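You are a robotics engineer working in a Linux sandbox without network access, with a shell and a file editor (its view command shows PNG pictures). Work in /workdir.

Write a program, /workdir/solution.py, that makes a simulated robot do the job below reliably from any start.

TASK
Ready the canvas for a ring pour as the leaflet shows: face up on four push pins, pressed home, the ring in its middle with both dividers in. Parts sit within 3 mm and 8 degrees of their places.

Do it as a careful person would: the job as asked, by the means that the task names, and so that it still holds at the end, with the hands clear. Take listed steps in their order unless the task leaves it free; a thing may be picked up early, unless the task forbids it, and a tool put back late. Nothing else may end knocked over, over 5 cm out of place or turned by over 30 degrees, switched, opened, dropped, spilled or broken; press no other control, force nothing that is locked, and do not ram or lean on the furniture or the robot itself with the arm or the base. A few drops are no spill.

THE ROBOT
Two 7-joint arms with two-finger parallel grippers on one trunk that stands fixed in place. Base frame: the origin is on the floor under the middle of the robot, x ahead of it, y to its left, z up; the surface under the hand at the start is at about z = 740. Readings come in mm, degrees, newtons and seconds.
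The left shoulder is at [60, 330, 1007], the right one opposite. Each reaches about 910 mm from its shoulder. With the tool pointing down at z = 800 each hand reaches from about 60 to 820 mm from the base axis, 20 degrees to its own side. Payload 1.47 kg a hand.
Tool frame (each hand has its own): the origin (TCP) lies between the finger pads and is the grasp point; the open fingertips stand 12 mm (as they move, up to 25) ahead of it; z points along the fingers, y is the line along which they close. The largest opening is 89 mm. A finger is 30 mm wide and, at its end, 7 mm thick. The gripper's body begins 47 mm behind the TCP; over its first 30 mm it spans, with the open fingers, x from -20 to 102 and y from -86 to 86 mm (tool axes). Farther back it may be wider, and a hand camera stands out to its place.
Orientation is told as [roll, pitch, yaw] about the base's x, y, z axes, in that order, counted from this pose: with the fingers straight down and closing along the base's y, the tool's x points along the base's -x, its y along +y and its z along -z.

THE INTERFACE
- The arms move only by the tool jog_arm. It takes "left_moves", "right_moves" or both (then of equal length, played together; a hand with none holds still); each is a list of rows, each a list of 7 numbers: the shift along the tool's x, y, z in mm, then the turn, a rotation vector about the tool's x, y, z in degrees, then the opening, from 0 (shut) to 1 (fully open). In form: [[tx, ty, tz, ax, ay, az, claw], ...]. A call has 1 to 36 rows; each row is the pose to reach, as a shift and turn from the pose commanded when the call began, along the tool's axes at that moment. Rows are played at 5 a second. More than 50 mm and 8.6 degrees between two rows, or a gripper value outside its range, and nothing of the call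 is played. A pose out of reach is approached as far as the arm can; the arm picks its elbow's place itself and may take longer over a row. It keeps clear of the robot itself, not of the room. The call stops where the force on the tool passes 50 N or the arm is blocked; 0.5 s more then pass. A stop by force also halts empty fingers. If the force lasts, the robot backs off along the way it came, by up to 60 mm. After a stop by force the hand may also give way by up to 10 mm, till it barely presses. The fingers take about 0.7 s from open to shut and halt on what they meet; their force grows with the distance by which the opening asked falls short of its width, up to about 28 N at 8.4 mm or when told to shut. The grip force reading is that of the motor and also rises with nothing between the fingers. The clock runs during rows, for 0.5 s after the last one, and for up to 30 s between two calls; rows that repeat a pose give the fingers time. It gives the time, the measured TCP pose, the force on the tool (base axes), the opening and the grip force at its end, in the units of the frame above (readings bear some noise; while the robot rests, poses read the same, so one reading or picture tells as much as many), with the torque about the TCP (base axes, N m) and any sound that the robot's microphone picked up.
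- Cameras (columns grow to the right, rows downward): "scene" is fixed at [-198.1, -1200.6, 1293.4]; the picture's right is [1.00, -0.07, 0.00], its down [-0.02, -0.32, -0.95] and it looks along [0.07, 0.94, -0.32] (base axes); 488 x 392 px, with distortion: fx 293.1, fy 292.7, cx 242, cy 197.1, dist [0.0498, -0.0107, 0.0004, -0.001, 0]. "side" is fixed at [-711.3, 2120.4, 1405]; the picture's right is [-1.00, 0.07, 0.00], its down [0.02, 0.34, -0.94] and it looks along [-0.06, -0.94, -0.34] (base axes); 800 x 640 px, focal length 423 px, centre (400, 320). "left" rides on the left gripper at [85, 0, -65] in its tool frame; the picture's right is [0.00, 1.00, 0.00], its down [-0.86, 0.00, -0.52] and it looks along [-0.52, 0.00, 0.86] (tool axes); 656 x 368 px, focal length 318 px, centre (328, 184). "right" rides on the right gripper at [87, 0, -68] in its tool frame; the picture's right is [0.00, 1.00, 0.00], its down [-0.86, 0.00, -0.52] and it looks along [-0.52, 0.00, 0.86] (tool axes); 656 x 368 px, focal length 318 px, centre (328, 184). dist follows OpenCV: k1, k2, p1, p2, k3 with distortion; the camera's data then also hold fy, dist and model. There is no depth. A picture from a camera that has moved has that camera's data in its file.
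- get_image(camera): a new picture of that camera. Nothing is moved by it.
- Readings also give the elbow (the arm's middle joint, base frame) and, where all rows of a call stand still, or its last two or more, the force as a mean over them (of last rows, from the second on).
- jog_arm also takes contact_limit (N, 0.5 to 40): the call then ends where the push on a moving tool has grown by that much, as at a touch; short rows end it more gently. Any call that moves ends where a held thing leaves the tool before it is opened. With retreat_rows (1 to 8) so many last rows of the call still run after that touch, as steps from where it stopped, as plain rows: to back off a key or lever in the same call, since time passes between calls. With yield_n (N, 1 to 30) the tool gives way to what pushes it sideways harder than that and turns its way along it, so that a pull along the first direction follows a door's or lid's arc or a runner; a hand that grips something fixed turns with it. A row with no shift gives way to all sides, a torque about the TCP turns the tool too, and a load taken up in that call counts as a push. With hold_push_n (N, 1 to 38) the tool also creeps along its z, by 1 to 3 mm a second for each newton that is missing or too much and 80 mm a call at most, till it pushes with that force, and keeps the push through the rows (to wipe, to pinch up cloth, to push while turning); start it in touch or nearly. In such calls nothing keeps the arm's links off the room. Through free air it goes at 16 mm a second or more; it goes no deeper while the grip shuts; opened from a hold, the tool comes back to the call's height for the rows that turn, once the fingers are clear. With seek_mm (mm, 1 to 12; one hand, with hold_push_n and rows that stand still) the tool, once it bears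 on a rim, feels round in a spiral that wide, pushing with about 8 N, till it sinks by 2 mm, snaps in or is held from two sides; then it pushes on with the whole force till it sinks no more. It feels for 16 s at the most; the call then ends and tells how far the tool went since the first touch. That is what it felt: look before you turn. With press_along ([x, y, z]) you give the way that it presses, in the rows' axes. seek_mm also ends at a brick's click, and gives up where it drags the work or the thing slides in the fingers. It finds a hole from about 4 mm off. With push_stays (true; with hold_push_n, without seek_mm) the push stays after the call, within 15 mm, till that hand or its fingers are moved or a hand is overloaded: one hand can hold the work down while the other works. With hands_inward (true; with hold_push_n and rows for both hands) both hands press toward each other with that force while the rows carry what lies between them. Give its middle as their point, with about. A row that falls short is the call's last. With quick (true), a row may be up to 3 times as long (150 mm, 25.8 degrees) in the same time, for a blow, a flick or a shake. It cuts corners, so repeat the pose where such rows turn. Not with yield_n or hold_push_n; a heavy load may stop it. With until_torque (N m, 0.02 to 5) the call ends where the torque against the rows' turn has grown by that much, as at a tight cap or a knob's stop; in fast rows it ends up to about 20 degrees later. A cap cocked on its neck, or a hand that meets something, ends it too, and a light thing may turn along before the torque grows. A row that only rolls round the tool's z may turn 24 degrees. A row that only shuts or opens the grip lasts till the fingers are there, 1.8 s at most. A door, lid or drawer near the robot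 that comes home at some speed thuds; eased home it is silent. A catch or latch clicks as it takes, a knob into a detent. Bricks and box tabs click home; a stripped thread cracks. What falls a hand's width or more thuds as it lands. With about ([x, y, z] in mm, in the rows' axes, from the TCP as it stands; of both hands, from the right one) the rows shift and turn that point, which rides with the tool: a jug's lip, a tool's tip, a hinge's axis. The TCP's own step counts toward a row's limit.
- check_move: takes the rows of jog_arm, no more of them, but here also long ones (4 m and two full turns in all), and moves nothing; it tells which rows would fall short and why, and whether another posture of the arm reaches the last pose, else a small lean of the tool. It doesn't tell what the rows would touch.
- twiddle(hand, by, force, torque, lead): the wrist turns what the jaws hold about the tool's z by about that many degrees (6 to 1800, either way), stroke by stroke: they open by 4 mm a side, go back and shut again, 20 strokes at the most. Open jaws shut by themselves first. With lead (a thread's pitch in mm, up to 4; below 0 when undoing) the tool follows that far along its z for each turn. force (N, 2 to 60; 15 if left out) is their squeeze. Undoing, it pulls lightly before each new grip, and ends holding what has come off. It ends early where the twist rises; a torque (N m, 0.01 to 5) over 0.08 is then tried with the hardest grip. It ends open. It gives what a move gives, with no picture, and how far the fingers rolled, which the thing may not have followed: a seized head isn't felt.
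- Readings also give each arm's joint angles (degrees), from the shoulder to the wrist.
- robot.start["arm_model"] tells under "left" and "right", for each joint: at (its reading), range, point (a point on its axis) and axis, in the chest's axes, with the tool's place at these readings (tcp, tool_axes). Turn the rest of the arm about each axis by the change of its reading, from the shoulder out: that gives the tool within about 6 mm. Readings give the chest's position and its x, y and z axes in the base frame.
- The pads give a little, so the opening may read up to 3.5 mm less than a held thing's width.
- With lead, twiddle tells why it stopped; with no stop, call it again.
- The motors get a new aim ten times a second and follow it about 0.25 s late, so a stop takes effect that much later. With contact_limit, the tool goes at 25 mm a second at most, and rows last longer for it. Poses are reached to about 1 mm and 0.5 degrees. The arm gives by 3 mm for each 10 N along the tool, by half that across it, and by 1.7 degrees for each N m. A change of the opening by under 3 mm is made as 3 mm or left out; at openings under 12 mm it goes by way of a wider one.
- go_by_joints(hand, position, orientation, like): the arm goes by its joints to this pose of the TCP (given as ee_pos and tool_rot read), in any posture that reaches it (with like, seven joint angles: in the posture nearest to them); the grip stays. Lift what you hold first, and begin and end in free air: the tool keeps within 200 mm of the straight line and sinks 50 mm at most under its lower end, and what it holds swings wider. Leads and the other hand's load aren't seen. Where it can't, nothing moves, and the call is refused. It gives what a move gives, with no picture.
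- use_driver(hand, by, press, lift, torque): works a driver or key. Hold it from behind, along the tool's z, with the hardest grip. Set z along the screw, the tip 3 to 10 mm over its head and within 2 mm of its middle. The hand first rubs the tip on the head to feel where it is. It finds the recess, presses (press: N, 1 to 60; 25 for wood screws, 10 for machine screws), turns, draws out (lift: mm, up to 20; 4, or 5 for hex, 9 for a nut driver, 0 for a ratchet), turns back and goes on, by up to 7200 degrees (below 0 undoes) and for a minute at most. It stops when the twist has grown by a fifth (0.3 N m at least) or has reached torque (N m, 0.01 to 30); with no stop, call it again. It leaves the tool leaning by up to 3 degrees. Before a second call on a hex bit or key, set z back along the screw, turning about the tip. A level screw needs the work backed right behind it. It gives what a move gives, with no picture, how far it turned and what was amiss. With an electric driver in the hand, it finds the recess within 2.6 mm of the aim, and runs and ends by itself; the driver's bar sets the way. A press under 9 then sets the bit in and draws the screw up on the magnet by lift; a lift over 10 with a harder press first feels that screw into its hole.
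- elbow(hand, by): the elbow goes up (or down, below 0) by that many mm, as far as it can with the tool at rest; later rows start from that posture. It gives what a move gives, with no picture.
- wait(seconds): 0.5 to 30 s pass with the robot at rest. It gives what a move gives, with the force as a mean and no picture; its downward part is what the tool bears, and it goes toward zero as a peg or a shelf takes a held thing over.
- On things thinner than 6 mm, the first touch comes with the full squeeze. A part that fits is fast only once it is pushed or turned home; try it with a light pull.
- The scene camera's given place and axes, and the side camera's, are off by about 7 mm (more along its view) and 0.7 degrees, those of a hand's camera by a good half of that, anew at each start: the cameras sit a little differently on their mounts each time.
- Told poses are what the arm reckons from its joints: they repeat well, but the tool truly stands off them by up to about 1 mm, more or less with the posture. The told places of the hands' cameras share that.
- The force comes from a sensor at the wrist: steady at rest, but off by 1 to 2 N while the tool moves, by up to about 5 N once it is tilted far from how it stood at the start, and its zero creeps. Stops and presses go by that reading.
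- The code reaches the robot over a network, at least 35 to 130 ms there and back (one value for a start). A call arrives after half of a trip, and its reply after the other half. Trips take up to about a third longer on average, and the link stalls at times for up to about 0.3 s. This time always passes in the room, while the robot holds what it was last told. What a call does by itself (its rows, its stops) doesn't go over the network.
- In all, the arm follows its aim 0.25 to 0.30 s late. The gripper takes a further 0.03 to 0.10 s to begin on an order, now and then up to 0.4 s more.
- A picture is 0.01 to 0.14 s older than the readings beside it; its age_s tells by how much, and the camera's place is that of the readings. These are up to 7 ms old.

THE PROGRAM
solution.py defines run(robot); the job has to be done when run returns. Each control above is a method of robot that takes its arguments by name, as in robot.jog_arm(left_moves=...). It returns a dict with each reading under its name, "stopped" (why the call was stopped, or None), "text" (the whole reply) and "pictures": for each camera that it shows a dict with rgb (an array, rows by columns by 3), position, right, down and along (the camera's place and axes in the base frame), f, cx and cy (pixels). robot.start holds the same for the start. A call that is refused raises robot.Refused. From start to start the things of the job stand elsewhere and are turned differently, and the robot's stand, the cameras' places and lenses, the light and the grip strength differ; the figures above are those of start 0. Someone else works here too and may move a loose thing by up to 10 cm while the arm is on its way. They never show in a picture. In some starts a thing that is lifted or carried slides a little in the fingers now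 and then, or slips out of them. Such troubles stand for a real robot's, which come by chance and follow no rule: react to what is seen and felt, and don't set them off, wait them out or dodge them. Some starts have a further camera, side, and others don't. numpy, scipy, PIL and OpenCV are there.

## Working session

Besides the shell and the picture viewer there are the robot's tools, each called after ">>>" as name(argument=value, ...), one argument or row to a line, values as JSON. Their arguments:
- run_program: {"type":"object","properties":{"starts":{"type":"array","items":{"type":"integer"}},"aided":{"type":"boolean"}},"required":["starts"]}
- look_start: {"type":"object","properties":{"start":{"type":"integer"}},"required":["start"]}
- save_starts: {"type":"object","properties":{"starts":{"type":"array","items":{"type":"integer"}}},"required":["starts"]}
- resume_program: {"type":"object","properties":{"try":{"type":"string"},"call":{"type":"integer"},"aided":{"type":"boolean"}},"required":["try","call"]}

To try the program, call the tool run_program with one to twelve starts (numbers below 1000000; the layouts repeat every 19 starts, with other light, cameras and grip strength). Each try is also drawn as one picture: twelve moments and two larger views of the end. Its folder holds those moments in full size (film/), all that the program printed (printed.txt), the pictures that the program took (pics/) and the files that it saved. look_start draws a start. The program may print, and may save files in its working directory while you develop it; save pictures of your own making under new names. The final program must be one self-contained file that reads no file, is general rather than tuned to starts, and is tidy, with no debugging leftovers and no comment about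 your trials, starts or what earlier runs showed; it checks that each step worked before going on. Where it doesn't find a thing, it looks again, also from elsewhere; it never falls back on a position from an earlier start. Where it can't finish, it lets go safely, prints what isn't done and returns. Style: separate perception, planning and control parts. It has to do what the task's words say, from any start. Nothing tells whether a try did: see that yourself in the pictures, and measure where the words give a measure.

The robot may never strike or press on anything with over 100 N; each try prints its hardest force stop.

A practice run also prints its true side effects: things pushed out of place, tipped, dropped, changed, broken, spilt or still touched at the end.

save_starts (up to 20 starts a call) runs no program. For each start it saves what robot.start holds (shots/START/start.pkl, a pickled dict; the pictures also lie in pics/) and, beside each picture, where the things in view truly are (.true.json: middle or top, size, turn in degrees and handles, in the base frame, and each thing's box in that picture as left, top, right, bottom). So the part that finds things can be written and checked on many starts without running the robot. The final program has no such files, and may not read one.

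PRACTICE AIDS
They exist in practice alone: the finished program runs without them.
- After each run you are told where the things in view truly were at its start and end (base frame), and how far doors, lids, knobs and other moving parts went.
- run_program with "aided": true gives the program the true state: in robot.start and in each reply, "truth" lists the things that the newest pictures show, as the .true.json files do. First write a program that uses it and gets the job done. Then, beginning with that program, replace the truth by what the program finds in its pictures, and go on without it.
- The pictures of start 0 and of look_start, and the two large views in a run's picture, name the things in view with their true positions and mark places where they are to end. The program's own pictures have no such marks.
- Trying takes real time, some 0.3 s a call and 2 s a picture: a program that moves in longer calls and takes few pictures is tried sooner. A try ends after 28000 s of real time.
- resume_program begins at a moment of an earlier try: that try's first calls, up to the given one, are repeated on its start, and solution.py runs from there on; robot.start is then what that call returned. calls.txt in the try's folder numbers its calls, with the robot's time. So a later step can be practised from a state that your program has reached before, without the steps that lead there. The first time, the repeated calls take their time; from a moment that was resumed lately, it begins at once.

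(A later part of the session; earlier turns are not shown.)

```bash
cd /workdir && cat src/d_parts.py
```

```text
# ======================================================================================
# Perception: pins, ring and dividers
# ======================================================================================

class Body:
    """A rigid part with a pose. Its kinds tell their shape (hulls, outline) and their colour."""

    def __init__(self, centre, axes):
        self.centre, self.axes = np.array(centre, float), axes
        self.support = 0.0    # how much of its outline the last fit found

    def placed(self, centre, axes=None):
        other = copy.copy(self)
        other.centre, other.axes = np.array(centre, float), self.axes if axes is None else axes
        return other

    def carried(self, old, new):
        """The part after the pose that it is fixed in has gone from old to new."""
        spin = new[1] @ old[1].T
        return self.placed(new[0] + spin @ (self.centre - old[0]), spin @ self.axes)

    def world(self, points):
        return self.centre + np.asarray(points) @ self.axes.T

    def circle(self, radius, height, count):
        angles = np.linspace(0, 2 * np.pi, count, endpoint=False)
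        return self.world(np.column_stack([radius * np.cos(angles), radius * np.sin(angles), np.full(count, height)]))

    @property
    def middle(self):
        points = np.concatenate(self.hulls())
        return (points.min(0) + points.max(0)) / 2

    def edges(self, view, reach):
        """The points of the outline that no finger covers or backs, and the edges found for them."""
        points, tangents, outwards = self.outline(view.position)
        found, normals, good = find_edges(view, -self.colour(view), points, tangents, outwards, reach, 0.05)
        found = colour_step(view, found, normals)
        free = ~view.on_finger(np.where(good[:, None], found, view.project(points)) + 2.5 * normals)
        return points[free], found[free], normals[free], good[free]

    def fit(self, views, reaches=(5, 3, 2, 2), firm=()):
        """The part fitted to its outline in the views. firm: the shifts (0-2) and turns (3-5) that are known."""
        weights = np.array([2.0 if k in firm else 0.04 for k in range(6)])
        x = np.zeros(6)

        def moved(x):
            return self.placed(self.world(x[:3]), self.axes @ Rotation.from_rotvec(x[3:], degrees=True).as_matrix())

        for reach in reaches:
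            begin = moved(x)
            edges = [begin.edges(view, reach) for view in views]

            def misfit(x):
                trial = moved(x)
                return np.concatenate([
                    edge_misfit(view, trial.world((points - begin.centre) @ begin.axes), found, normals)[good]
                    for view, (points, found, normals, good) in zip(views, edges)])

            def cost(x):
                errors = misfit(x)
                return np.r_[np.sign(errors) * 0.7 * np.sqrt(np.log1p((errors / 0.7) ** 2)), weights * x]

            x = least_squares(cost, x, max_nfev=15).x
        fitted = moved(x)
        looked = max(20 * len(views), sum(len(edge[3]) for edge in edges))
        fitted.support = np.sum(np.exp(-(misfit(x) / 0.8) ** 2)) / looked
        return fitted

    def match(self, view, reach, colour=None):
        """Slides the part across the view by up to reach mm, onto its colour. Gives (score, part)."""
        colour = self.colour(view) if colour is None else colour
        middle = self.middle
        spot, scale = view.project(middle), view.scale(middle)
        size = min(int(1.2 * np.abs(view.project(np.concatenate(self.hulls())) - spot).max()) + 4, 200)
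        reach, corner = int(reach * scale) + 1, np.round(np.clip(spot, -3000, 3000)).astype(int) - size
        body = view.cover(self.hulls(), (2 * size + 1,) * 2, corner).astype(np.float32)
        halo = cv2.dilate(body, np.ones((2 * (size // 8) + 3,) * 2)) - body
        shift = np.float32([[1, 0, reach - corner[0]], [0, 1, reach - corner[1]]])
        window = cv2.warpAffine(colour.astype(np.float32), shift, (2 * (size + reach) + 1,) * 2)
        score = cv2.matchTemplate(window, (body - 0.7 * halo) / max(body.sum(), 1), cv2.TM_CCORR)
        i, j = np.unravel_index(np.argmax(score), score.shape)
        found = view.position + view.rays(spot + [j - reach, i - reach]) * view.focal / scale
        return float(score[i, j]), self.placed(self.centre + found - middle)

    def triangulate(self, views, reach, firm=()):
        """The pose of the part, which is within reach of this one, from two or more views."""
        normal, target = 0.01 * np.eye(3), 0.01 * self.middle
        for view in views:
            middle = self.match(view, reach)[1].middle
            ray = unit(middle - view.position)
            across = np.eye(3) - np.outer(ray, ray)
            normal, target = normal + across, target + across @ middle
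        found = self.placed(self.centre + np.linalg.solve(normal, target) - self.middle)
        return max((guess.fit(views, firm=firm) for guess in (self, found)), key=lambda part: part.support)


class Pin(Body):
    """A push pin, from the middle of its wide flange; its z is the way that the needle points."""

    ON_FLOOR = (0, 4)

    @classmethod
    def lying(cls, middle, yaw, floor):
        flange = middle - (PIN_HEAD + PIN_SEAT) / 2 * heading(yaw)
        return cls(at_height(flange, floor + PIN_RADIUS), frame(heading(yaw) + 0.08 * EZ, EZ))

    @classmethod
    def seated(cls, hole):
        return cls(hole + PIN_SEAT * EZ, frame(-EZ, EX))

    @property
    def axis(self):
        return self.axes[:, 2]

    @property
    def middle(self):
        return self.along((PIN_HEAD + PIN_SEAT) / 2)

    def along(self, distance):
        return self.centre + distance * self.axis

    def hulls(self):
        rims = [self.circle(radius, height, 20) for height, radius in PIN_PROFILE]
        return [np.concatenate(pair) for pair in zip(rims, rims[1:])]

    def surface(self):
        return np.concatenate(self.hulls() + [[self.along(h) for h in np.linspace(PIN_SEAT, PIN_TIP, 5)]])

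    def outline(self, eye):
        """Points of the body's outline as seen from eye, with tangents and outward directions."""
        spokes = self.circle(1.0, 0.0, 40) - self.centre
        points, tangents, cores = [], [], []
        for k, core in ((0, 0), (1, 0), (4, 4), (5, 4)):
            points.append(self.along(PIN_PROFILE[k, 0]) + PIN_PROFILE[k, 1] * spokes)
            tangents.append(np.cross(self.axis, spokes))
            cores.append(np.tile(self.along(PIN_PROFILE[core:core + 2, 0].mean()), (len(spokes), 1)))
        beside = unit(np.cross(self.axis, self.centre - eye))
        for k, count in ((0, 2), (2, 7), (4, 2)):
            for h in np.linspace(PIN_PROFILE[k, 0], PIN_PROFILE[k + 1, 0], count + 2)[1:-1]:
                points.append(self.along(h) + np.interp(h, *PIN_PROFILE.T) * np.array([beside, -beside]))
                tangents.append([self.axis] * 2)
                cores.append([self.along(h)] * 2)
        points, tangents, cores = (np.concatenate(part) for part in (points, tangents, cores))
        rays = (points - eye) / np.linalg.norm(points - eye, axis=1, keepdims=True)
        outwards = np.cross(rays, tangents)
        strength = np.linalg.norm(outwards, axis=1)
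        outwards *= (np.sign(np.sum(outwards * (points - cores), 1)) / (strength + 1e-9))[:, None]
        probes = (points + 0.15 * outwards - self.centre)[:, None] + rays[:, None] * np.arange(-28, 28, 0.4)[:, None]
        heights = probes @ self.axis
        radii = np.sqrt(np.maximum(np.sum(probes ** 2, -1) - heights ** 2, 0))
        free = ~np.any(radii < np.interp(heights, *PIN_PROFILE.T, left=-1, right=-1), axis=1) & (strength > 0.4)
        return points[free], tangents[free], outwards[free]

    @staticmethod
    def colour(view):
        return np.clip((view.red + 0.6 * view.blue - 0.02) / 0.45, 0, 1)


class Ring(Body):
    """The pouring ring, from the middle of its top; its z is up and its x points at a groove."""

    UPRIGHT = (3, 4)

    @classmethod
    def standing(cls, place, floor, yaw=0.0):
        return cls(at_height(place, floor + RING_HEIGHT), turn(EZ, yaw))

    def hulls(self):
        return [np.concatenate([self.circle(RING_RADIUS, height, 24) for height in (0, -RING_HEIGHT)])]

    def surface(self):
        return np.concatenate([self.circle(RING_RADIUS, height, 48) for height in np.linspace(0, -RING_HEIGHT, 5)])

    def outline(self, eye):
        outwards = self.circle(1.0, 0.0, 60) - self.centre
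        points = self.centre + RING_RADIUS * outwards
        near = np.sum((eye - points) * outwards, 1) > 0
        points[near] -= RING_HEIGHT * self.axes[:, 2]
        return points, np.cross(self.axes[:, 2], outwards), outwards

    def edges(self, view, reach):
        """On the white canvas, its outline; on the board, where that is faint, the inner edge of its lit rim."""
        if self.centre[2] > BOARD_Z + RING_HEIGHT + CANVAS_HEIGHT + 10:
            return super().edges(view, reach)
        outwards = self.circle(1.0, 0.0, 60) - self.centre
        points = self.centre + RING_BORE * outwards
        return points, *find_edges(view, np.log(view.grey + 8), points, np.cross(self.axes[:, 2], outwards), outwards, reach, 0.03)

    @staticmethod
    def colour(view):
        shade = np.log((cv2.GaussianBlur(view.grey, (0, 0), 0.7) + 8) / (np.percentile(view.grey, 70) + 8))
        return np.clip(-0.3 - 1.6 * shade, 0, 1) * (np.abs(view.red) < 0.3)

    def groove_yaw(self, views):
        """The bearing of a groove; the ribs to each side of the grooves show as bright lines."""
        yaws = np.arange(-45, 45, 0.5)
        ribs = np.array([[r, side * RIB_HALF, 0.0] for r in np.linspace(*RIB_SPAN, 6) for side in (-1, 1)])
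        ribs = np.concatenate([ribs @ turn(EZ, 90 * k).T for k in range(4)])
        points = self.centre + np.array([ribs @ turn(EZ, yaw).T for yaw in yaws])
        score = np.zeros(len(yaws))
        for view in views:
            shade = np.log(view.grey + 8)
            ridges = cv2.GaussianBlur(shade, (0, 0), 0.7) - cv2.GaussianBlur(shade, (0, 0), 2.0)
            score += np.clip(sample(ridges, view.project(points)), -0.1, 0.1).mean(1)
        return yaws[np.argmax(score)]


class Divider(Body):
    """A divider, from the middle of its top edge; its x runs along that edge and its z down the plate."""

    def __init__(self, name, centre, axes, bare=DIVIDER_HEIGHT):
        super().__init__(centre, axes)
        self.name, self.bare = name, bare    # bare: how far down from its top it can be seen

    def hulls(self):
        return [self.world([[x, y, z] for x in (-DIVIDER_HALF, DIVIDER_HALF) for y in (-1, 1) for z in (0, self.bare)])]

    def surface(self):
        return self.world([[x, 0, z] for x in np.linspace(-DIVIDER_HALF, DIVIDER_HALF, 14) for z in (0, 15, 30)])

    def outline(self, eye):
        across = [x for x in np.linspace(-DIVIDER_HALF + 3, DIVIDER_HALF - 3, 16) if abs(x) > 6]
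        down = np.arange(2.0, self.bare - 5, 2.5)
        rows = [([x, 0, 0], -EZ) for x in across]
        rows += [([side * DIVIDER_HALF, 0, z], side * EX) for z in down for side in (-1, 1)]
        if self.bare == DIVIDER_HEIGHT:
            rows += [([x, 0, DIVIDER_HEIGHT], EZ) for x in across]
        points, outwards = self.world([row[0] for row in rows]), np.array([row[1] for row in rows]) @ self.axes.T
        normal = self.axes[:, 1] * np.sign((eye - self.centre) @ self.axes[:, 1] + 1e-9)
        rim_shows = np.sum((eye - points) * outwards, 1) > 0
        return points + np.where(rim_shows[:, None], -normal, normal), np.cross(normal, outwards), outwards

    def colour(self, view):
        if self.name == "pink":
            return np.clip((view.red + view.blue - 0.15) / 0.35, 0, 1)
        return np.clip((-view.red - 0.5 * view.blue - 0.1) / 0.25, 0, 1)


def spot_pins(view, scene):
    """The middles of the pins in a view that aren't in the frame, roughly."""
    red, spots = Pin.colour(view), []
    count, labels = cv2.connectedComponents((red > 0.6).astype(np.uint8))
    pinkness = ndimage.mean(view.blue - 0.2 * view.red, labels, np.arange(count))
    red[pinkness[labels] > 0] = 0
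    for part in [*scene.seated_pins(), *scene.dividers.values()]:
        red[cv2.dilate(view.cover(part.hulls(), red.shape), np.ones((5, 5))) > 0] = 0
    for _ in range(12):
        depth = cv2.distanceTransform((red > 0.6).astype(np.uint8), cv2.DIST_L2, 3)
        if depth.max() < 2.5:
            break
        pixel = np.array(np.unravel_index(np.argmax(depth), depth.shape)[::-1], float)
        floor = scene.floor(view.on_level(pixel, BOARD_Z + PIN_RADIUS))
        middle = view.on_level(pixel, floor + PIN_RADIUS)
        score, pin = max((Pin.lying(middle, yaw, floor).match(view, 12, red) for yaw in range(0, 360, 30)),
                         key=lambda match: match[0])
        red[cv2.dilate(view.cover(pin.hulls(), red.shape), np.ones((3, 3))) > 0] = 0
        cv2.circle(red, tuple(int(v) for v in pixel), 2, 0, -1)
        if score > 0.55 and scene.board.within(middle, BOARD_HALF + 120):
            spots.append(view.on_level(view.project(pin.middle), floor + PIN_RADIUS))
    return spots


def measure_loose_pin(views, middle, floor):
    """The pose of the pin that the first view shows at about that place."""
    matches = sorted((Pin.lying(middle, yaw, floor).match(views[0], 6) for yaw in range(0, 360, 15)),
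                     key=lambda match: -match[0])
    best = matches[0][1]
    other_way = next(pin for _, pin in matches if pin.axis @ best.axis < -0.7)
    guesses = [Pin.lying(views[0].on_level(views[0].project(pin.middle), floor + PIN_RADIUS), bearing(pin.axis), floor)
               .fit(views[:1], (5, 3), Pin.ON_FLOOR) for pin in (best, other_way)]
    guesses.append(Pin(at_height(middle, floor - PIN_HEAD), np.eye(3)))
    return max((pin.triangulate(views, 10) for pin in guesses), key=lambda pin: pin.support)


def spot_ring(view, surface, half):
    """A ring that stands on a level surface of that half size, roughly, or None."""
    step, dark = 2.0, Ring.colour(view).astype(np.float32)
    dark[cv2.dilate(view.cover(view.fingers, dark.shape), np.ones((15, 15))) > 0] = 0
    plans = [view.plan(dark, surface.centre + rise * EZ, np.max(half) + 40, step) for rise in (RING_HEIGHT, 23, 3)]
    footprint, places = np.min([plan for plan, _ in plans], axis=0), plans[0][1][20:-20, 20:-20]
    radius = step * np.hypot(*np.mgrid[-20:21, -20:21])
    wall, halo = (radius > 20) & (radius < RING_RADIUS - 1), (radius > RING_RADIUS + 3) & (radius < 40)
    score = cv2.matchTemplate(footprint, np.float32(wall / wall.sum() - halo / halo.sum()), cv2.TM_CCORR)
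    score[np.any(np.abs(surface.local(places)[..., :2]) > half, axis=-1)] = 0
    i, j = np.unravel_index(np.argmax(score), score.shape)
    ring = Ring.standing(places[i, j], surface.centre[2]).fit([view], (4, 2), firm=(2, *Ring.UPRIGHT, 5))
    log("spot ring", score[i, j], ring.support, ring.centre)
    return ring if score[i, j] > 0.3 and score[i, j] + ring.support > 0.85 else None


def spot_divider(view, name, board):
    """A divider that stands on the board, roughly, or None."""
    plate = Divider(name, board.centre, frame(-EZ, board.axes[:, 0]), DIVIDER_HEIGHT - STAND_HEIGHT)
    count, labels, stats, middles = cv2.connectedComponentsWithStats((plate.colour(view) > 0.6).astype(np.uint8))
    pinkness = ndimage.mean(view.blue - 0.2 * view.red, labels, np.arange(count))
    found = []
    for label in range(1, count):
        place = view.on_level(middles[label], BOARD_Z + DIVIDER_HEIGHT - plate.bare / 2)
        if stats[label, cv2.CC_STAT_AREA] > 25 and pinkness[label] > 0 and board.within(place, BOARD_HALF):
            guess = plate.placed(at_height(place, BOARD_Z + DIVIDER_HEIGHT)).match(view, 15)[1]
            top = view.on_level(view.project(guess.centre), BOARD_Z + DIVIDER_HEIGHT)
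            found.append(plate.placed(top).fit([view], (4, 2), firm=(2, 3, 4)))
    return max((plate for plate in found if plate.support > 0.3), key=lambda plate: plate.support, default=None)


def spot_fitted(views, name, ring):
    """The divider of that name if the views show it right down in the ring's grooves, else None."""
    top, yaws = ring.centre + (DIVIDER_TOP - RING_HEIGHT) * EZ, np.arange(0, 180, 0.5)
    plate = Divider(name, top, frame(-EZ, EX), DIVIDER_TOP - RING_HEIGHT)
    along = np.array([x for x in np.linspace(-22, 22, 12) if abs(x) > 7])
    edges = top - 0.5 * EZ + along[:, None] * np.array([heading(yaw) for yaw in yaws])[:, None]
    score = np.min([sample(plate.colour(view), view.project(edges)).mean(1) for view in views], axis=0)
    best = yaws[np.argmax(score)]
    weights = np.maximum(score - 0.5 * score.max(), 0) + 1e-9
    plate.axes = frame(-EZ, heading(best + np.average(wrap(yaws - best, 180), weights=weights)))
    fitted = plate.fit(views, (6, 3, 2), firm=(0, 1, 3, 4, 5))
    log("shown", name, score.max(), bearing(plate.axes[:, 0]), fitted.support, fitted.centre - top)
    return plate if score.max() > 0.5 and fitted.support > 0.08 and abs(fitted.centre[2] - top[2]) < 4.0 else None


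class Scene:
    """What is known of the things on the board."""

    CORNERS = ((1, 1), (-1, 1), (1, -1), (-1, -1))

    def __init__(self, canvas, block):
        self.canvas, self.block = canvas, block
        self.board = Square(block.point(0, -BLOCK_ON_BOARD, -BLOCK_HEIGHT), canvas.yaw)
        self.home = Square(at_height(canvas.centre, BOARD_Z), canvas.yaw)
        self.face_up = False
        self.filled = []     # the corners of the frame that have their pin
        self.loose = []      # the other pins
        self.ring = None
        self.dividers = {}   # those in their stands
        self.fitted = []     # the names of those in the ring
        self.stands = []

    def hole(self, corner):
        return self.canvas.point(corner[0] * HOLE_HALF, corner[1] * HOLE_HALF)

    def seated_pins(self):
        return [] if self.face_up else [Pin.seated(self.hole(corner)) for corner in self.filled]

    def divider_seat(self, name):
        """A divider as it stands in the ring's grooves."""
        yaw = self.canvas.yaw + DIVIDER_TURNS[name]
        yaw += wrap(bearing(self.ring.axes[:, 0]) - yaw, 90)
        return Divider(name, at_height(self.ring.centre, self.canvas.centre[2] + DIVIDER_TOP),
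                       frame(-EZ, heading(yaw)), DIVIDER_TOP - RING_HEIGHT)

    def ring_is_centred(self, tolerance):
        """Whether the ring is within so many mm of the canvas's middle, and turned by under 2.5 times as many degrees."""
        log("ring error", self.canvas.local(self.ring.centre), wrap(bearing(self.ring.axes[:, 0]) - self.canvas.yaw, 90))
        return (gap(self.ring.centre, self.canvas.centre) < tolerance
                and abs(wrap(bearing(self.ring.axes[:, 0]) - self.canvas.yaw, 90)) < 2.5 * tolerance)

    def floor(self, place):
        """The level on which a thing lies at that place."""
        if self.canvas.within(place, WELL_HALF) and not self.face_up:
            return BOARD_Z + CLOTH
        for square, half in [(self.canvas, CANVAS_HALF), (self.block, BLOCK_HALF), (self.board, BOARD_HALF)]:
            if square.within(place, half):
                return square.centre[2]
        return TABLE_Z

    def obstacles(self, but=()):
        """Points on all that a hand may hit; the space beyond the board, where the leaflet leans, counts too."""
        y, z = np.meshgrid(np.arange(-400, 401, 12.0), np.arange(0, 271, 12.0))
        beyond = np.stack([BOARD_HALF[0] + 12 + 0.45 * z, y, z], -1).reshape(-1, 3)
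        clouds = [self.board.centre + beyond @ self.board.axes.T, self.block.top(BLOCK_HALF)]
        clouds += [stand.top(STAND_HALF) for stand in self.stands]
        if self.canvas not in but:
            clouds.append(self.canvas.top(CANVAS_HALF, -1.0 if self.face_up else WELL_HALF - 3))
            clouds += [pin.surface() for pin in self.seated_pins()]
        parts = [*self.loose, *self.dividers.values(), self.ring]
        return np.concatenate(clouds + [part.surface() for part in parts if part is not None and part not in but])
```

```bash
cd /workdir && cat src/e_kin.py src/f_plan.py
```

```text
# ======================================================================================
# Planning: the arms' reach
# ======================================================================================

class Kinematics:
    """The joint model of one arm, for choosing motions that stay within the joints' ranges."""

    def __init__(self, start, name):
        model = start["arm_model"][name]
        chest, axes = np.array(start["chest position"]), np.array(start["chest axes"])
        self.zero = np.array(model["at"], float)
        self.limits = np.array(model["range"], float)
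        self.points = chest + np.array(model["point"]) @ axes
        self.axes = np.array([unit(a) for a in np.array(model["axis"]) @ axes])
        self.tcp = chest + np.array(model["tcp"]) @ axes
        self.tool = Rotation.from_matrix((np.array(model["tool_axes"]) @ axes).T).as_matrix()

    def forward(self, joints):
        steps = Rotation.from_rotvec(self.axes * np.radians(joints - self.zero)[:, None]).as_matrix()
        rot, shift, points, axes = np.eye(3), np.zeros(3), [], []
        for step, point, axis in zip(steps, self.points, self.axes):
            points.append(rot @ point + shift)
            axes.append(rot @ axis)
            shift = shift + rot @ (point - step @ point)
            rot = rot @ step
        return rot @ self.tcp + shift, rot @ self.tool, np.array(points), np.array(axes)

    def solve(self, position, axes, joints):
        """Joint angles near the given ones for a pose, and whether they reach it."""
        joints = np.array(joints, float)
        for _ in range(25):
            tcp, tool, points, joint_axes = self.forward(joints)
            error = np.r_[(position - tcp) / 300, np.radians(rotvec(axes @ tool.T))]
            if np.linalg.norm(error) < 1e-3:
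                return joints, True
            jacobian = np.r_[np.cross(joint_axes, tcp - points).T / 300, joint_axes.T]
            step = jacobian.T @ np.linalg.solve(jacobian @ jacobian.T + 1e-4 * np.eye(6), error)
            joints += np.degrees(step * min(1.0, 0.3 / np.abs(step).max()))
        return joints, False

    def margin(self, joints):
        return min((joints - self.limits[:, 0]).min(), (self.limits[:, 1] - joints).min())

    def follow(self, poses, joints):
        """The joints at the end of a path, and their least distance from a limit on the way."""
        least = np.inf
        for position, axes in poses:
            joints, reached = self.solve(position, axes, joints)
            least = min(least, self.margin(joints) if reached else -360.0)
        return joints, least

    def natural(self, position, axes):
        """The elbow-up posture for a pose, or None where there is none."""
        shoulder = self.points[0]
        swing = bearing(position - shoulder) * self.axes[0][2]
        seed = np.array([swing, 5.0, 0.0, 120.0, 0.0, 55.0, 0.0])
        begin = self.forward(seed)[:2]
        joints, least = self.follow(path_between(begin, (position, axes), 8), seed)
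        joints[6] = wrap(joints[6])
        return joints if least > -360 else None

    def drawn_in(self, position, axes):
        """The position, moved level towards the shoulder as far as it takes to keep the elbow bent."""
        for _ in range(10):
            joints = self.natural(position, axes)
            if gap(position, self.points[0]) < 600 or (joints is not None and joints[3] > 32):
                break
            position = position + 15 * level(self.points[0] - position)
        return position

    def room(self, position, axes):
        """How many degrees the elbow-up posture for a pose keeps from the joints' limits."""
        joints = self.natural(position, axes)
        return -360.0 if joints is None else self.margin(joints)


def path_between(begin, end, count, laps=0, ease=False):
    """Poses from begin to end: straight, the tool's z swung the short way, with extra laps about it."""
    (p0, r0), (p1, r1) = begin, end
    swing, twist = swing_and_twist(r0, r1)
    shares = np.arange(1, count + 1) / count
    if ease:
        shares = shares - 0.6 * np.sin(2 * np.pi * shares) / (2 * np.pi)
    return [(p0 + (p1 - p0) * s,
             Rotation.from_rotvec(swing * s, degrees=True).as_matrix() @ r0 @ turn(EZ, (twist + 360 * laps) * s))
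            for s in shares]


def swing_and_twist(r0, r1):
    normal = np.cross(r0[:, 2], r1[:, 2])
    size = np.linalg.norm(normal)
    swing = normal / max(size, 1e-9) * np.degrees(np.arctan2(size, r0[:, 2] @ r1[:, 2]))
    rest = (Rotation.from_rotvec(swing, degrees=True).as_matrix() @ r0).T @ r1
    return swing, np.degrees(np.arctan2(rest[1, 0], rest[0, 0]))


# ======================================================================================
# Planning: views and grips
# ======================================================================================

def finger_reach(opening):
    """How far the fingertips stand ahead of the TCP."""
    return float(np.interp(opening, *FINGER_REACH))


def gripper_boxes(opening):
    """The gripper as boxes in the tool frame, each by two opposite corners; the fingers come first."""
    inner, tip = opening / 2, finger_reach(opening)
    finger = np.array([[[-PAD_HALF, inner, tip - 38], [PAD_HALF, inner + 7, tip]],
                       [[-8, inner, tip - 50], [8, inner + 12, tip - 9]],
                       [[-16, inner, -47], [16, inner + 30, tip - 35]],
                       [[-20, inner, -75], [20, min(inner + 51, 86), -28]]])
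    rest = [[[-37, -52, -220], [37, 52, -47]], [[20, -25, -110], [110, 25, -55]]]
    return np.concatenate([finger, np.sort(finger * [1, -1, 1], axis=1), rest])


def box_corners(pose, boxes):
    return [pose[0] + np.stack(np.meshgrid(*box.T), -1).reshape(-1, 3) @ pose[1].T for box in boxes]


def clearance(pose, opening, points):
    """The least distance between the gripper and the points."""
    local = (points - pose[0]) @ pose[1]
    local = local[np.abs(local).max(1) < 260][:, None]
    boxes = gripper_boxes(opening)
    outside = np.maximum(np.maximum(boxes[:, 0] - local, local - boxes[:, 1]), 0)
    return float(np.linalg.norm(outside, axis=-1).min(initial=100.0))


def camera_pose(target, distance, axes):
    """The tool pose at which the hand's camera looks straight at the target."""
    return np.asarray(target) - axes @ (CAMERA_PLACE + distance * CAMERA_SIGHT), axes


def plan_views(kinematics, scene, target, distance, pitch, count=2):
    """Poses from which to look at a place from well apart directions."""
    points, options = scene.obstacles(), []
    for yaw in range(0, 360, 30):
        for lean, farther in ((pitch, 0), (pitch - 15, 15), (pitch - 15, 70)):
            pose = camera_pose(target, distance + farther, tool_axes(yaw, lean))
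            room = kinematics.room(*pose)
            if room > 6 and clearance(pose, FULL_OPENING, points) > 12:
                options.append((min(room, 25) - farther / 3 - abs(yaw - 180) / 30, yaw, pose))
                break
    chosen = []
    for _, yaw, pose in sorted(options, key=lambda option: -option[0]):
        if len(chosen) < count and all(abs(wrap(yaw - other)) >= 90 for other, _ in chosen):
            chosen.append((yaw, pose))
    if len(chosen) < count:
        raise Miss("there is no room to look")
    return [pose for _, pose in chosen]


@dataclass
class Grip:
    """A grip from above: where the hand goes with what opening, and the width that it then meets."""

    pose: tuple
    opening: float
    width: float
    cost: float = 0.0


def best_grip(grips, kinematics, points, least=1.5):
    """The cheapest of the grips that keep clear of the points and are in reach, or None."""
    rated = []
    for grip in grips:
        clear = min(clearance(grip.pose, opening, points) for opening in (grip.opening, grip.width))
        if clear >= least:
            rated.append((grip.cost - min(clear, 5.0), grip))
    for _, grip in sorted(rated, key=lambda entry: entry[0]):
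        if kinematics.room(*grip.pose) > 6:
            return grip
    return None


def grip_height(pin, opening):
    """The TCP's height at which the fingertips stay just above what the pin lies on."""
    return min(hull[:, 2].min() for hull in pin.hulls()[3:]) + 2.0 + finger_reach(opening)


def passing_grips(pin):
    """Grips on the wide flange that leave the head standing out, on the side away from the camera."""
    if abs(pin.axis[2] - 0.08) > 0.15:
        return []
    way = level(pin.axis)
    return [Grip((at_height(pin.centre + (PAD_HALF - inside) * way, grip_height(pin, 2 * PIN_RADIUS)), frame(-EZ, way)),
                 opening, 2 * PIN_RADIUS, 0.4 * abs(inside - 5) + 0.2 * (30 - opening))
            for inside in (5.0, 7.0, 9.0) for opening in (30.0, 27.0, 24.0)]


def shifting_grips(pin):
    """Any grips by which a pin can be taken out of a tight spot: by its sides, or from tip to head."""
    if abs(pin.axis[2]) > 0.8:
        height = pin.middle[2] - 4 + finger_reach(2 * PIN_RADIUS)
        return [Grip((at_height(pin.centre, height), tool_axes(yaw)), 30.0, 2 * PIN_RADIUS) for yaw in range(0, 360, 30)]
    grips, height, length = [], grip_height(pin, 2 * PIN_RADIUS), PIN_TIP - PIN_HEAD
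    for way in (level(pin.axis), -level(pin.axis)):
        for skew in (0, -15, 15):
            axes = frame(-EZ, turn(EZ, skew) @ way)
            grips += [Grip((at_height(pin.along(along), height), axes), opening, 2 * PIN_RADIUS,
                           0.1 * abs(along + 6) + 0.1 * abs(skew) + 0.2 * (32 - opening))
                      for along in (-28, -22, -12, -6, 0, 6, 11) for opening in (32.0, 28.0, 24.0 + abs(skew) / 4)]
        across = np.cross(EZ, way)
        grips += [Grip((at_height(pin.along((PIN_TIP + PIN_HEAD) / 2) + aside * across, height), frame(-EZ, across)),
                       length + spare, length, 3.0 + 0.1 * abs(aside) + 0.2 * (10 - spare))
                  for aside in (-11, -8, 0, 8, 11) for spare in (10.0, 5.0)]
    return grips


def free_places(scene, near, points):
    """Places on the board, the best first: well clear of the points and near the given place."""
    places = scene.board.top(BOARD_HALF - 45)
    places = places[np.unique(np.round(places / 30), axis=0, return_index=True)[1]]
    distances = cKDTree(points[:, :2]).query(places[:, :2])[0]
    distances[[scene.canvas.within(place, CANVAS_HALF) for place in places]] = 0
    return places[np.argsort(0.03 * gap(places, near) - np.minimum(distances, 50))][:20]


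def low_route(points, begin, end, radius, least):
    """Places by way of which a load gets from begin to end lowest over the points, and the height of its underside."""
    def height(a, b):
        way = (b - a)[:2]
        shares = np.clip((points[:, :2] - a[:2]) @ way / (way @ way + 1e-9), 0, 1)
        return points[gap(points[:, :2], a[:2] + shares[:, None] * way) < radius, 2].max(initial=least)

    routes = [[begin, end]] + [[begin, begin + (end - begin) * share + step * heading(angle), end]
                               for share in (0, 0.5) for step in (30, 60) for angle in range(0, 360, 45)]
    rated = [(max(height(a, b) for a, b in zip(route, route[1:])), route) for route in routes]
    top, route = min(rated, key=lambda entry: entry[0] + 0.15 * sum(gap(a, b) for a, b in zip(entry[1], entry[1][1:])))
    return route[1:], top + 8.0


def laying_pose(arm, picker, scene):
    """A pose in which the arm's pin lies on the board, ready for the picker's passing grip. Gives it and the place."""
    points, along = scene.obstacles(), arm.load.axis
    corners = np.concatenate(box_corners(Arm.HOME, gripper_boxes(arm.width)))
    for place in free_places(scene, scene.board.point(30, 230 * arm.side), points):
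        for way in (-90, -45, 0, 45):
            if abs(along[2]) > 0.7:
                axes = tool_axes(way + 180, -45)
            else:
                axes = tool_axes(way + 180 + bearing(along))
            surface = arm.load.surface() @ axes.T
            lowest = min(surface[:, 2].min(), (corners @ axes.T)[:, 2].min())
            pose = at_height(place - surface.mean(0), place[2] - lowest), axes
            if (clearance(pose, arm.width + 14, points) > 10 and arm.kinematics.room(*pose) > 10
                    and best_grip(passing_grips(Pin.lying(place, way, BOARD_Z)), picker.kinematics, points, least=10)):
                return pose, place + PIN_RADIUS * EZ
    raise Miss("there is no room to lay a pin down")


# ======================================================================================
# Planning: turning the canvas over
# ======================================================================================

LIFTED_TILT, LANDING_TILT, LEAVING_PITCH = 15.0, 12.0, 42.0
LIFTED_HEIGHT = 40.0
EDGE_DEPTH = 20.0    # how far the fingers reach over the canvas's edge


def bar_grips(canvas):
    """Grips across the right bar of the face-down canvas."""
    width = CANVAS_HALF - WELL_HALF
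    return [Grip((at_height(canvas.point(along, width / 2 - CANVAS_HALF), BOARD_Z + 4.5 + finger_reach(width)),
                  tool_axes(canvas.yaw + 180)), opening, width, 0.3 * abs(along) + 0.2 * (48 - opening))
            for along in (0, -12, 12, -24, 24) for opening in (48.0, 42.0, 36.0)]


def turning_pose(place, tilt, roll, height):
    """The canvas's middle and axes, left edge raised by tilt and rolled, its lowest corner that high over place."""
    axes = place.axes @ turn(EX, tilt) @ turn(EY, roll)
    box = [[-CANVAS_HALF, -CANVAS_HALF, -CANVAS_HEIGHT / 2], [CANVAS_HALF, CANVAS_HALF, CANVAS_HEIGHT / 2 + PIN_LENGTH]]
    return place.point(0, 0, height - box_corners((0.0, axes), np.array([box]))[0][:, 2].min()), axes


def turning_path(place):
    """The canvas's poses as it is turned over. It hangs steeply while on edge, so that it can't twist in the grip."""
    shares = (1 - np.cos(np.linspace(0, np.pi, 72))) / 2
    return [turning_pose(place, LIFTED_TILT + (LANDING_TILT - LIFTED_TILT) * share + 55 * np.sin(np.pi * share),
                         180 * share, np.interp(share, (0, 0.15, 1), (LIFTED_HEIGHT, 20, 12))) for share in shares]


def edge_grip(slab):
    """The pose for taking the left edge of the lifted canvas by its two faces."""
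    position = slab.world([0, CANVAS_HALF - EDGE_DEPTH + finger_reach(CANVAS_HEIGHT), 0])
    return position, slab.axes @ frame(-EY, EX)


def lowering_poses(place):
    """Poses and openings with which the lower finger lets the held edge down while the far pins stand."""
    poses, span = [], CANVAS_HALF + HOLE_HALF + PIN_PROFILE[0, 1]
    for share in np.linspace(0, 1, 19):
        tilt, opening = LANDING_TILT * (1 - share), CANVAS_HEIGHT + 6 + 27 * share
        edge = place.point(0, CANVAS_HALF - span, 3 * share) + place.axes @ turn(EX, tilt) @ [0, span, PIN_LENGTH]
        hand = place.axes @ turn(EX, LANDING_TILT + (LEAVING_PITCH - LANDING_TILT) * share)
        poses.append((edge + hand @ [0, finger_reach(opening) - EDGE_DEPTH, opening / 2], hand @ frame(-EY, -EX), opening))
    return poses


def canvas_place(scene):
    """A free place for the face-up canvas, as near as may be to its first one."""
    points = scene.obstacles(but=[scene.canvas])
    places = [Square(scene.home.point(x, y), scene.home.yaw) for x in range(-60, 21, 10) for y in range(-50, 21, 10)]
    return max(places, key=lambda place: min(np.abs(place.local(points)[:, :2]).max(1).min() - CANVAS_HALF, 12)
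               - 0.1 * gap(place.centre, scene.home.centre))


# ======================================================================================
# Planning: ring and dividers
# ======================================================================================

def ring_grips(ring):
    """Grips round the outside of the ring."""
    width = 2 * RING_RADIUS
    return [Grip((ring.centre + (finger_reach(width) - depth) * EZ, tool_axes(yaw)), opening, width,
                 0.01 * abs(yaw - 200) + 0.2 * (74 - opening) + 0.2 * (24 - depth))
            for yaw in range(60, 340, 15) for opening in (74.0, 68.0, 64.0) for depth in (24.0, 14.0)]


def easiest(arm, poses):
    """The one of the tool poses that leaves the joints most room and needs least turning."""
    return max(poses, key=lambda pose: min(arm.kinematics.room(*pose), 40)
               - 0.1 * np.linalg.norm(rotvec(pose[1] @ arm.axes.T)))


def divider_grips(plate):
    """Grips on a divider's top edge; the teal one's is off its middle, where the pink one will cross it."""
    aside = 0.0 if plate.name == "pink" else PAD_HALF + 4.0
    way = plate.axes[:, 0] * np.sign(plate.axes[0, 0])
    pose = plate.centre + aside * way + (finger_reach(DIVIDER_THICKNESS) - 11.5) * EZ, frame(-EZ, way)
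    return [Grip(pose, opening, DIVIDER_THICKNESS, 0.1 * (22 - opening)) for opening in (22.0, 14.0)]
```

```bash
cd /workdir && cat src/g_arm.py src/z_trace.py
```

```text
# ======================================================================================
# Control: an arm
# ======================================================================================

class Arm:
    """One arm: moves to poses given in the base frame, and keeps its latest readings."""

    MAX_ROWS = 36
    HOME = (np.zeros(3), np.eye(3))

    def __init__(self, robot, name):
        self.robot, self.name = robot, name
        self.side = 1.0 if name == "left" else -1.0
        self.kinematics = Kinematics(robot.start, name)
        self.reply = robot.start
        self.other = None            # the other arm
        self.mount = Mount()
        self.offset = np.zeros(3)    # where this arm reckons things to be, less where they are
        self.load = None             # the part in the fingers, in the tool frame
        self.gripped = 0.0           # its width
        self.opening = min(self.width, FULL_OPENING)
        self.aim = self.pose         # the pose last commanded
        self.snapped = False         # whether a snap has been heard

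    def reading(self, key):
        return np.array(self.reply[f"{self.name}_{key}"], float)

    @property
    def position(self):
        return self.reading("ee_pos") - self.offset

    @property
    def axes(self):
        roll, pitch, yaw = self.reading("tool_rot")
        return tool_axes(yaw, pitch, roll)

    @property
    def pose(self):
        return self.position, self.axes

    @property
    def joints(self):
        return self.reading("joint angles")

    @property
    def force(self):
        return self.reading("ft_force")

    @property
    def width(self):
        return float(self.reading("grip_width"))

    @property
    def holds(self):
        return self.load is not None and self.width > 0.5 * self.gripped

    @property
    def held(self):
        return self.load.carried(self.HOME, self.pose)

    def take(self, part):
        self.load, self.gripped = part.carried(self.pose, self.HOME), self.width

    def correct(self, error):
        """Takes into account that the arm reckons things to be further by that much than they are."""
        self.offset, self.aim = self.offset + error, (self.aim[0] - error, self.aim[1])

    def pose_for(self, centre, axes):
        """The tool pose that gives the held part this pose."""
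        tool = axes @ self.load.axes.T
        return centre - tool @ self.load.centre, tool

    def steered(self, position, axes):
        """The aim that brings the tool to a pose, given how it lags behind its present aim."""
        return position + self.aim[0] - self.position, self.aim[1] @ self.axes.T @ axes

    def listen(self, reply):
        self.reply = reply
        self.snapped |= "snap" in reply["text"].partition("heard")[2]

    def play(self, poses, **options):
        """Runs through poses, one a row; a third entry of a pose is its opening. Tells if it was stopped."""
        while poses:
            origin, axes = self.aim
            rows = []
            for pose in poses[:self.MAX_ROWS]:
                spin = rotvec(axes.T @ pose[1])
                if np.linalg.norm(spin) > 150:
                    break
                if len(pose) > 2:
                    self.opening = pose[2]
                claw = float(np.clip(self.opening / FULL_OPENING, 0, 1))
                rows.append([float(v) for v in (*(axes.T @ (pose[0] - origin)), *spin, claw)])
            self.listen(self.robot.jog_arm(**{f"{self.name}_moves": rows}, **options))
            trace(self, rows, options)
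            if self.reply["stopped"]:
                self.aim = (self.position, axes) if "contact_limit" in options else self.pose
                return True
            self.aim, poses = tuple(poses[len(rows) - 1][:2]), poses[len(rows):]
        return False

    def follow(self, poses):
        """Runs through poses in free air."""
        if self.play(poses):
            raise Miss(f"the {self.name} hand was stopped on its way")
        if np.linalg.norm(self.position - self.aim[0]) > 12 or np.linalg.norm(rotvec(self.axes.T @ self.aim[1])) > 5:
            self.aim = self.pose
            raise Miss(f"the {self.name} hand didn't reach its aim")

    def route(self, position, axes, speed, spin):
        """The rows to a pose, turning the wrist the way round that its range allows."""
        goal = (np.asarray(position, float), axes)
        swing, twist = swing_and_twist(self.aim[1], axes)
        laps = 0
        if abs(twist) > 5 and min(gap(self.other.position, end) for end in (self.aim[0], goal[0])) > 280:
            short, long = (abs(self.kinematics.follow(path_between(self.aim, goal, 12, n), self.joints)[0][6])
                           for n in (0, -np.sign(twist)))
            laps = -np.sign(twist) if short > 160 and long < short else 0
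        angle = np.hypot(np.linalg.norm(swing), twist + 360 * laps)
        seconds = max(np.linalg.norm(goal[0] - self.aim[0]) / speed, angle / spin)
        return path_between(self.aim, goal, max(1, int(np.ceil(seconds * 5))), laps, ease=True)

    def move(self, position, axes=None, opening=None, speed=145.0, spin=25.0):
        """A move through free air; speed in mm/s, spin in degrees/s."""
        if opening is not None:
            self.opening = opening
        self.follow(self.route(position, self.aim[1] if axes is None else axes, speed, spin))

    def shift(self, by, **options):
        self.move(self.aim[0] + by, **options)

    def rise(self, z=TRAVEL_Z, speed=100.0):
        if self.aim[0][2] < z - 1:
            self.move(self.kinematics.drawn_in(at_height(self.aim[0], z), self.aim[1]), speed=speed)

    def travel(self, position, axes, height=TRAVEL_Z, **options):
        """Goes up to a safe height, across, and down to a pose."""
        self.rise(height)
        if position[2] < height - 3:
            self.move(at_height(position, height), axes, **options)
        self.move(position, axes, **options)

    def approach(self, position, axes, way, stages=(14.0, 6.0, 0.0)):
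        """Comes up to a pose along a direction in stages, each of which makes good the last one's error."""
        for distance in stages:
            self.move(*self.steered(position - distance * way, axes), speed=60.0)

    def settle(self, position, axes):
        """Corrects the tool's pose again and again, until it is very near to the given one."""
        for _ in range(5):
            if np.linalg.norm(self.position - position) < 0.45:
                break
            aim, aim_axes = self.steered(position, axes)
            self.follow([(0.3 * self.aim[0] + 0.7 * aim, aim_axes)] * 2)

    def touch(self, by, limit, speed=10.0):
        """Goes along a shift until the push has grown by limit. Tells whether it touched."""
        count = max(1, int(np.ceil(np.linalg.norm(by) / speed * 5)))
        return self.play(path_between(self.aim, (self.aim[0] + by, self.aim[1]), count), contact_limit=limit)

    def descend(self, grip, height):
        """Lowers the open fingers to a grip, feeling their way for the last of that height."""
        position, axes = grip.pose
        self.opening = grip.opening
        self.approach(position + height * EZ, axes, -EZ, (8.0, 0.0))
        self.touch(position - self.position, 4.0, speed=15.0)
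        if self.position[2] > position[2] + 5:
            raise Miss("a finger came down on something")

    def bear_down(self, position, axes, step):
        """One step down, which keeps the tool over a pose although the arm gives sideways under load."""
        aim, aim_axes = self.steered(position, axes)
        aim = at_height(0.2 * self.aim[0] + 0.8 * aim, self.aim[0][2] - step)
        if self.position[2] - self.aim[0][2] > 2.0:
            aim += 0.25 * step * level(self.kinematics.points[0] - position)
        if self.play([(aim, path_between(self.aim, (aim, aim_axes), 4)[2][1])] * 2):
            raise Miss(f"the {self.name} hand was stopped as it pushed")

    def unload(self):
        """Takes the push off the tool, which stays where it is."""
        self.play(path_between(self.aim, self.pose, 6))

    def grip(self, opening):
        """Opens or shuts the fingers, and gives their width."""
        self.opening = opening
        self.play([self.aim] * 4)
        return self.width

    def grips(self, width):
        return max(width - 5.0, width / 2) < self.width < width + 2.0

    def close_on(self, part, width, name):
        """Shuts the fingers on a part, which they push into their middle."""
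        self.grip(0.0)
        if not self.grips(width):
            raise Miss(f"the fingers missed {name}")
        closing = self.axes[:, 1]
        self.take(part.placed(part.centre - closing * ((part.middle - self.position) @ closing)))

    def release(self, opening):
        self.load = None
        self.grip(opening)

    def rest(self, seconds=0.5):
        """Waits, and gives the mean force on the tool."""
        self.listen(self.robot.wait(seconds=seconds))
        trace(self, [], {"rest": seconds})
        return self.force

    def unwind(self, position, axes):
        """Goes to a high pose in the elbow-up posture, whatever posture the arm has now."""
        like = self.kinematics.natural(position, axes)
        if like is None or np.abs(self.kinematics.follow(path_between(self.aim, (position, axes), 12), self.joints)[0] - like).max() < 35:
            return self.move(position, axes)
        self.rise(position[2] - 60)
        angles = Rotation.from_matrix(axes @ TOOL_DOWN).as_euler("xyz", degrees=True)
        try:
            self.reply = self.robot.go_by_joints(hand=self.name, position=(position + self.offset).tolist(),
                                                 orientation=angles.tolist(), like=like.tolist())
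            trace(self, [], {"unwind": np.round(like)})
            self.aim = self.pose
        except self.robot.Refused as why:
            log("refused", why)
        self.move(position, axes)

    def view(self):
        """A picture from the hand's camera, once the arm has come to rest."""
        self.rest()
        picture = self.robot.get_image(camera=self.name)["pictures"][self.name]
        return View(picture, self.mount, self.offset, box_corners(self.pose, gripper_boxes(self.width)[[0, 1, 2, 4, 5, 6]]))

    def look(self, position, axes):
        self.move(position, axes)
        return self.view()


import pickle, sys, types
np.set_printoptions(suppress=True, linewidth=200, precision=2)
_T = open('trace.txt', 'w')
def log(*a):
    print(*a, file=_T, flush=True)
def trace(arm, rows, options):
    r = arm.reply
    extra = [l for l in r['text'].split('\n') if not l.startswith(('left', 'right', 'chest', 'time_s'))]
    log(f"  [{r['time_s']:.1f}] {arm.name[0]} n{len(rows)} {options or ''} at", r[arm.name + '_ee_pos'], r[arm.name + '_tool_rot'], 'F', r[arm.name + '_ft_force'], 'T', r[arm.name + '_wrist_torque'],
          'w', r[arm.name + '_grip_width'], r[arm.name + '_grasp_force'], 'q', [int(v) for v in r[arm.name + '_joint angles']], 'lag', arm.position-arm.aim[0] if not rows else '', ' | '.join(extra))
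def truth(robot, name, cam='scene'):
    r = robot.get_image(camera=cam)
    for t in r.get('truth', []):
        if name in t['name'] and 'mailer' not in t['name']: log('   TRUTH', t['name'], t['centre'], t['yaw'], t['tilt'], t['foot_top_z'])
def _mod():
    m = types.ModuleType(Cell.__module__); m.__dict__.update(Cell.__init__.__globals__); sys.modules[Cell.__module__] = m
def checkpoint(cell, name):
    _mod(); keep = [(a.robot, a.reply) for a in cell.arms]
    cell.left.rest(); t = cell.left.reply['time_s']
    for a in cell.arms: a.robot = a.reply = None
    pickle.dump(cell, open(f'ck_{name}.pkl', 'wb'))
    for a, (r, p) in zip(cell.arms, keep): a.robot, a.reply = r, p
    log('CHECKPOINT', name, t)
def restore(robot, path):
    _mod(); cell = pickle.load(open(path, 'rb'))
    for a in cell.arms: a.robot, a.reply = robot, robot.start
    cell.left.other, cell.right.other = cell.right, cell.left
    cell.scene.__dict__.setdefault('fitted', [])
    pickle.dump([(a.offset,a.mount.error,a.mount.gains) for a in cell.arms]+[cell.scene.canvas.centre,cell.scene.canvas.yaw],open('cal.pkl','wb'))
    return cell
```

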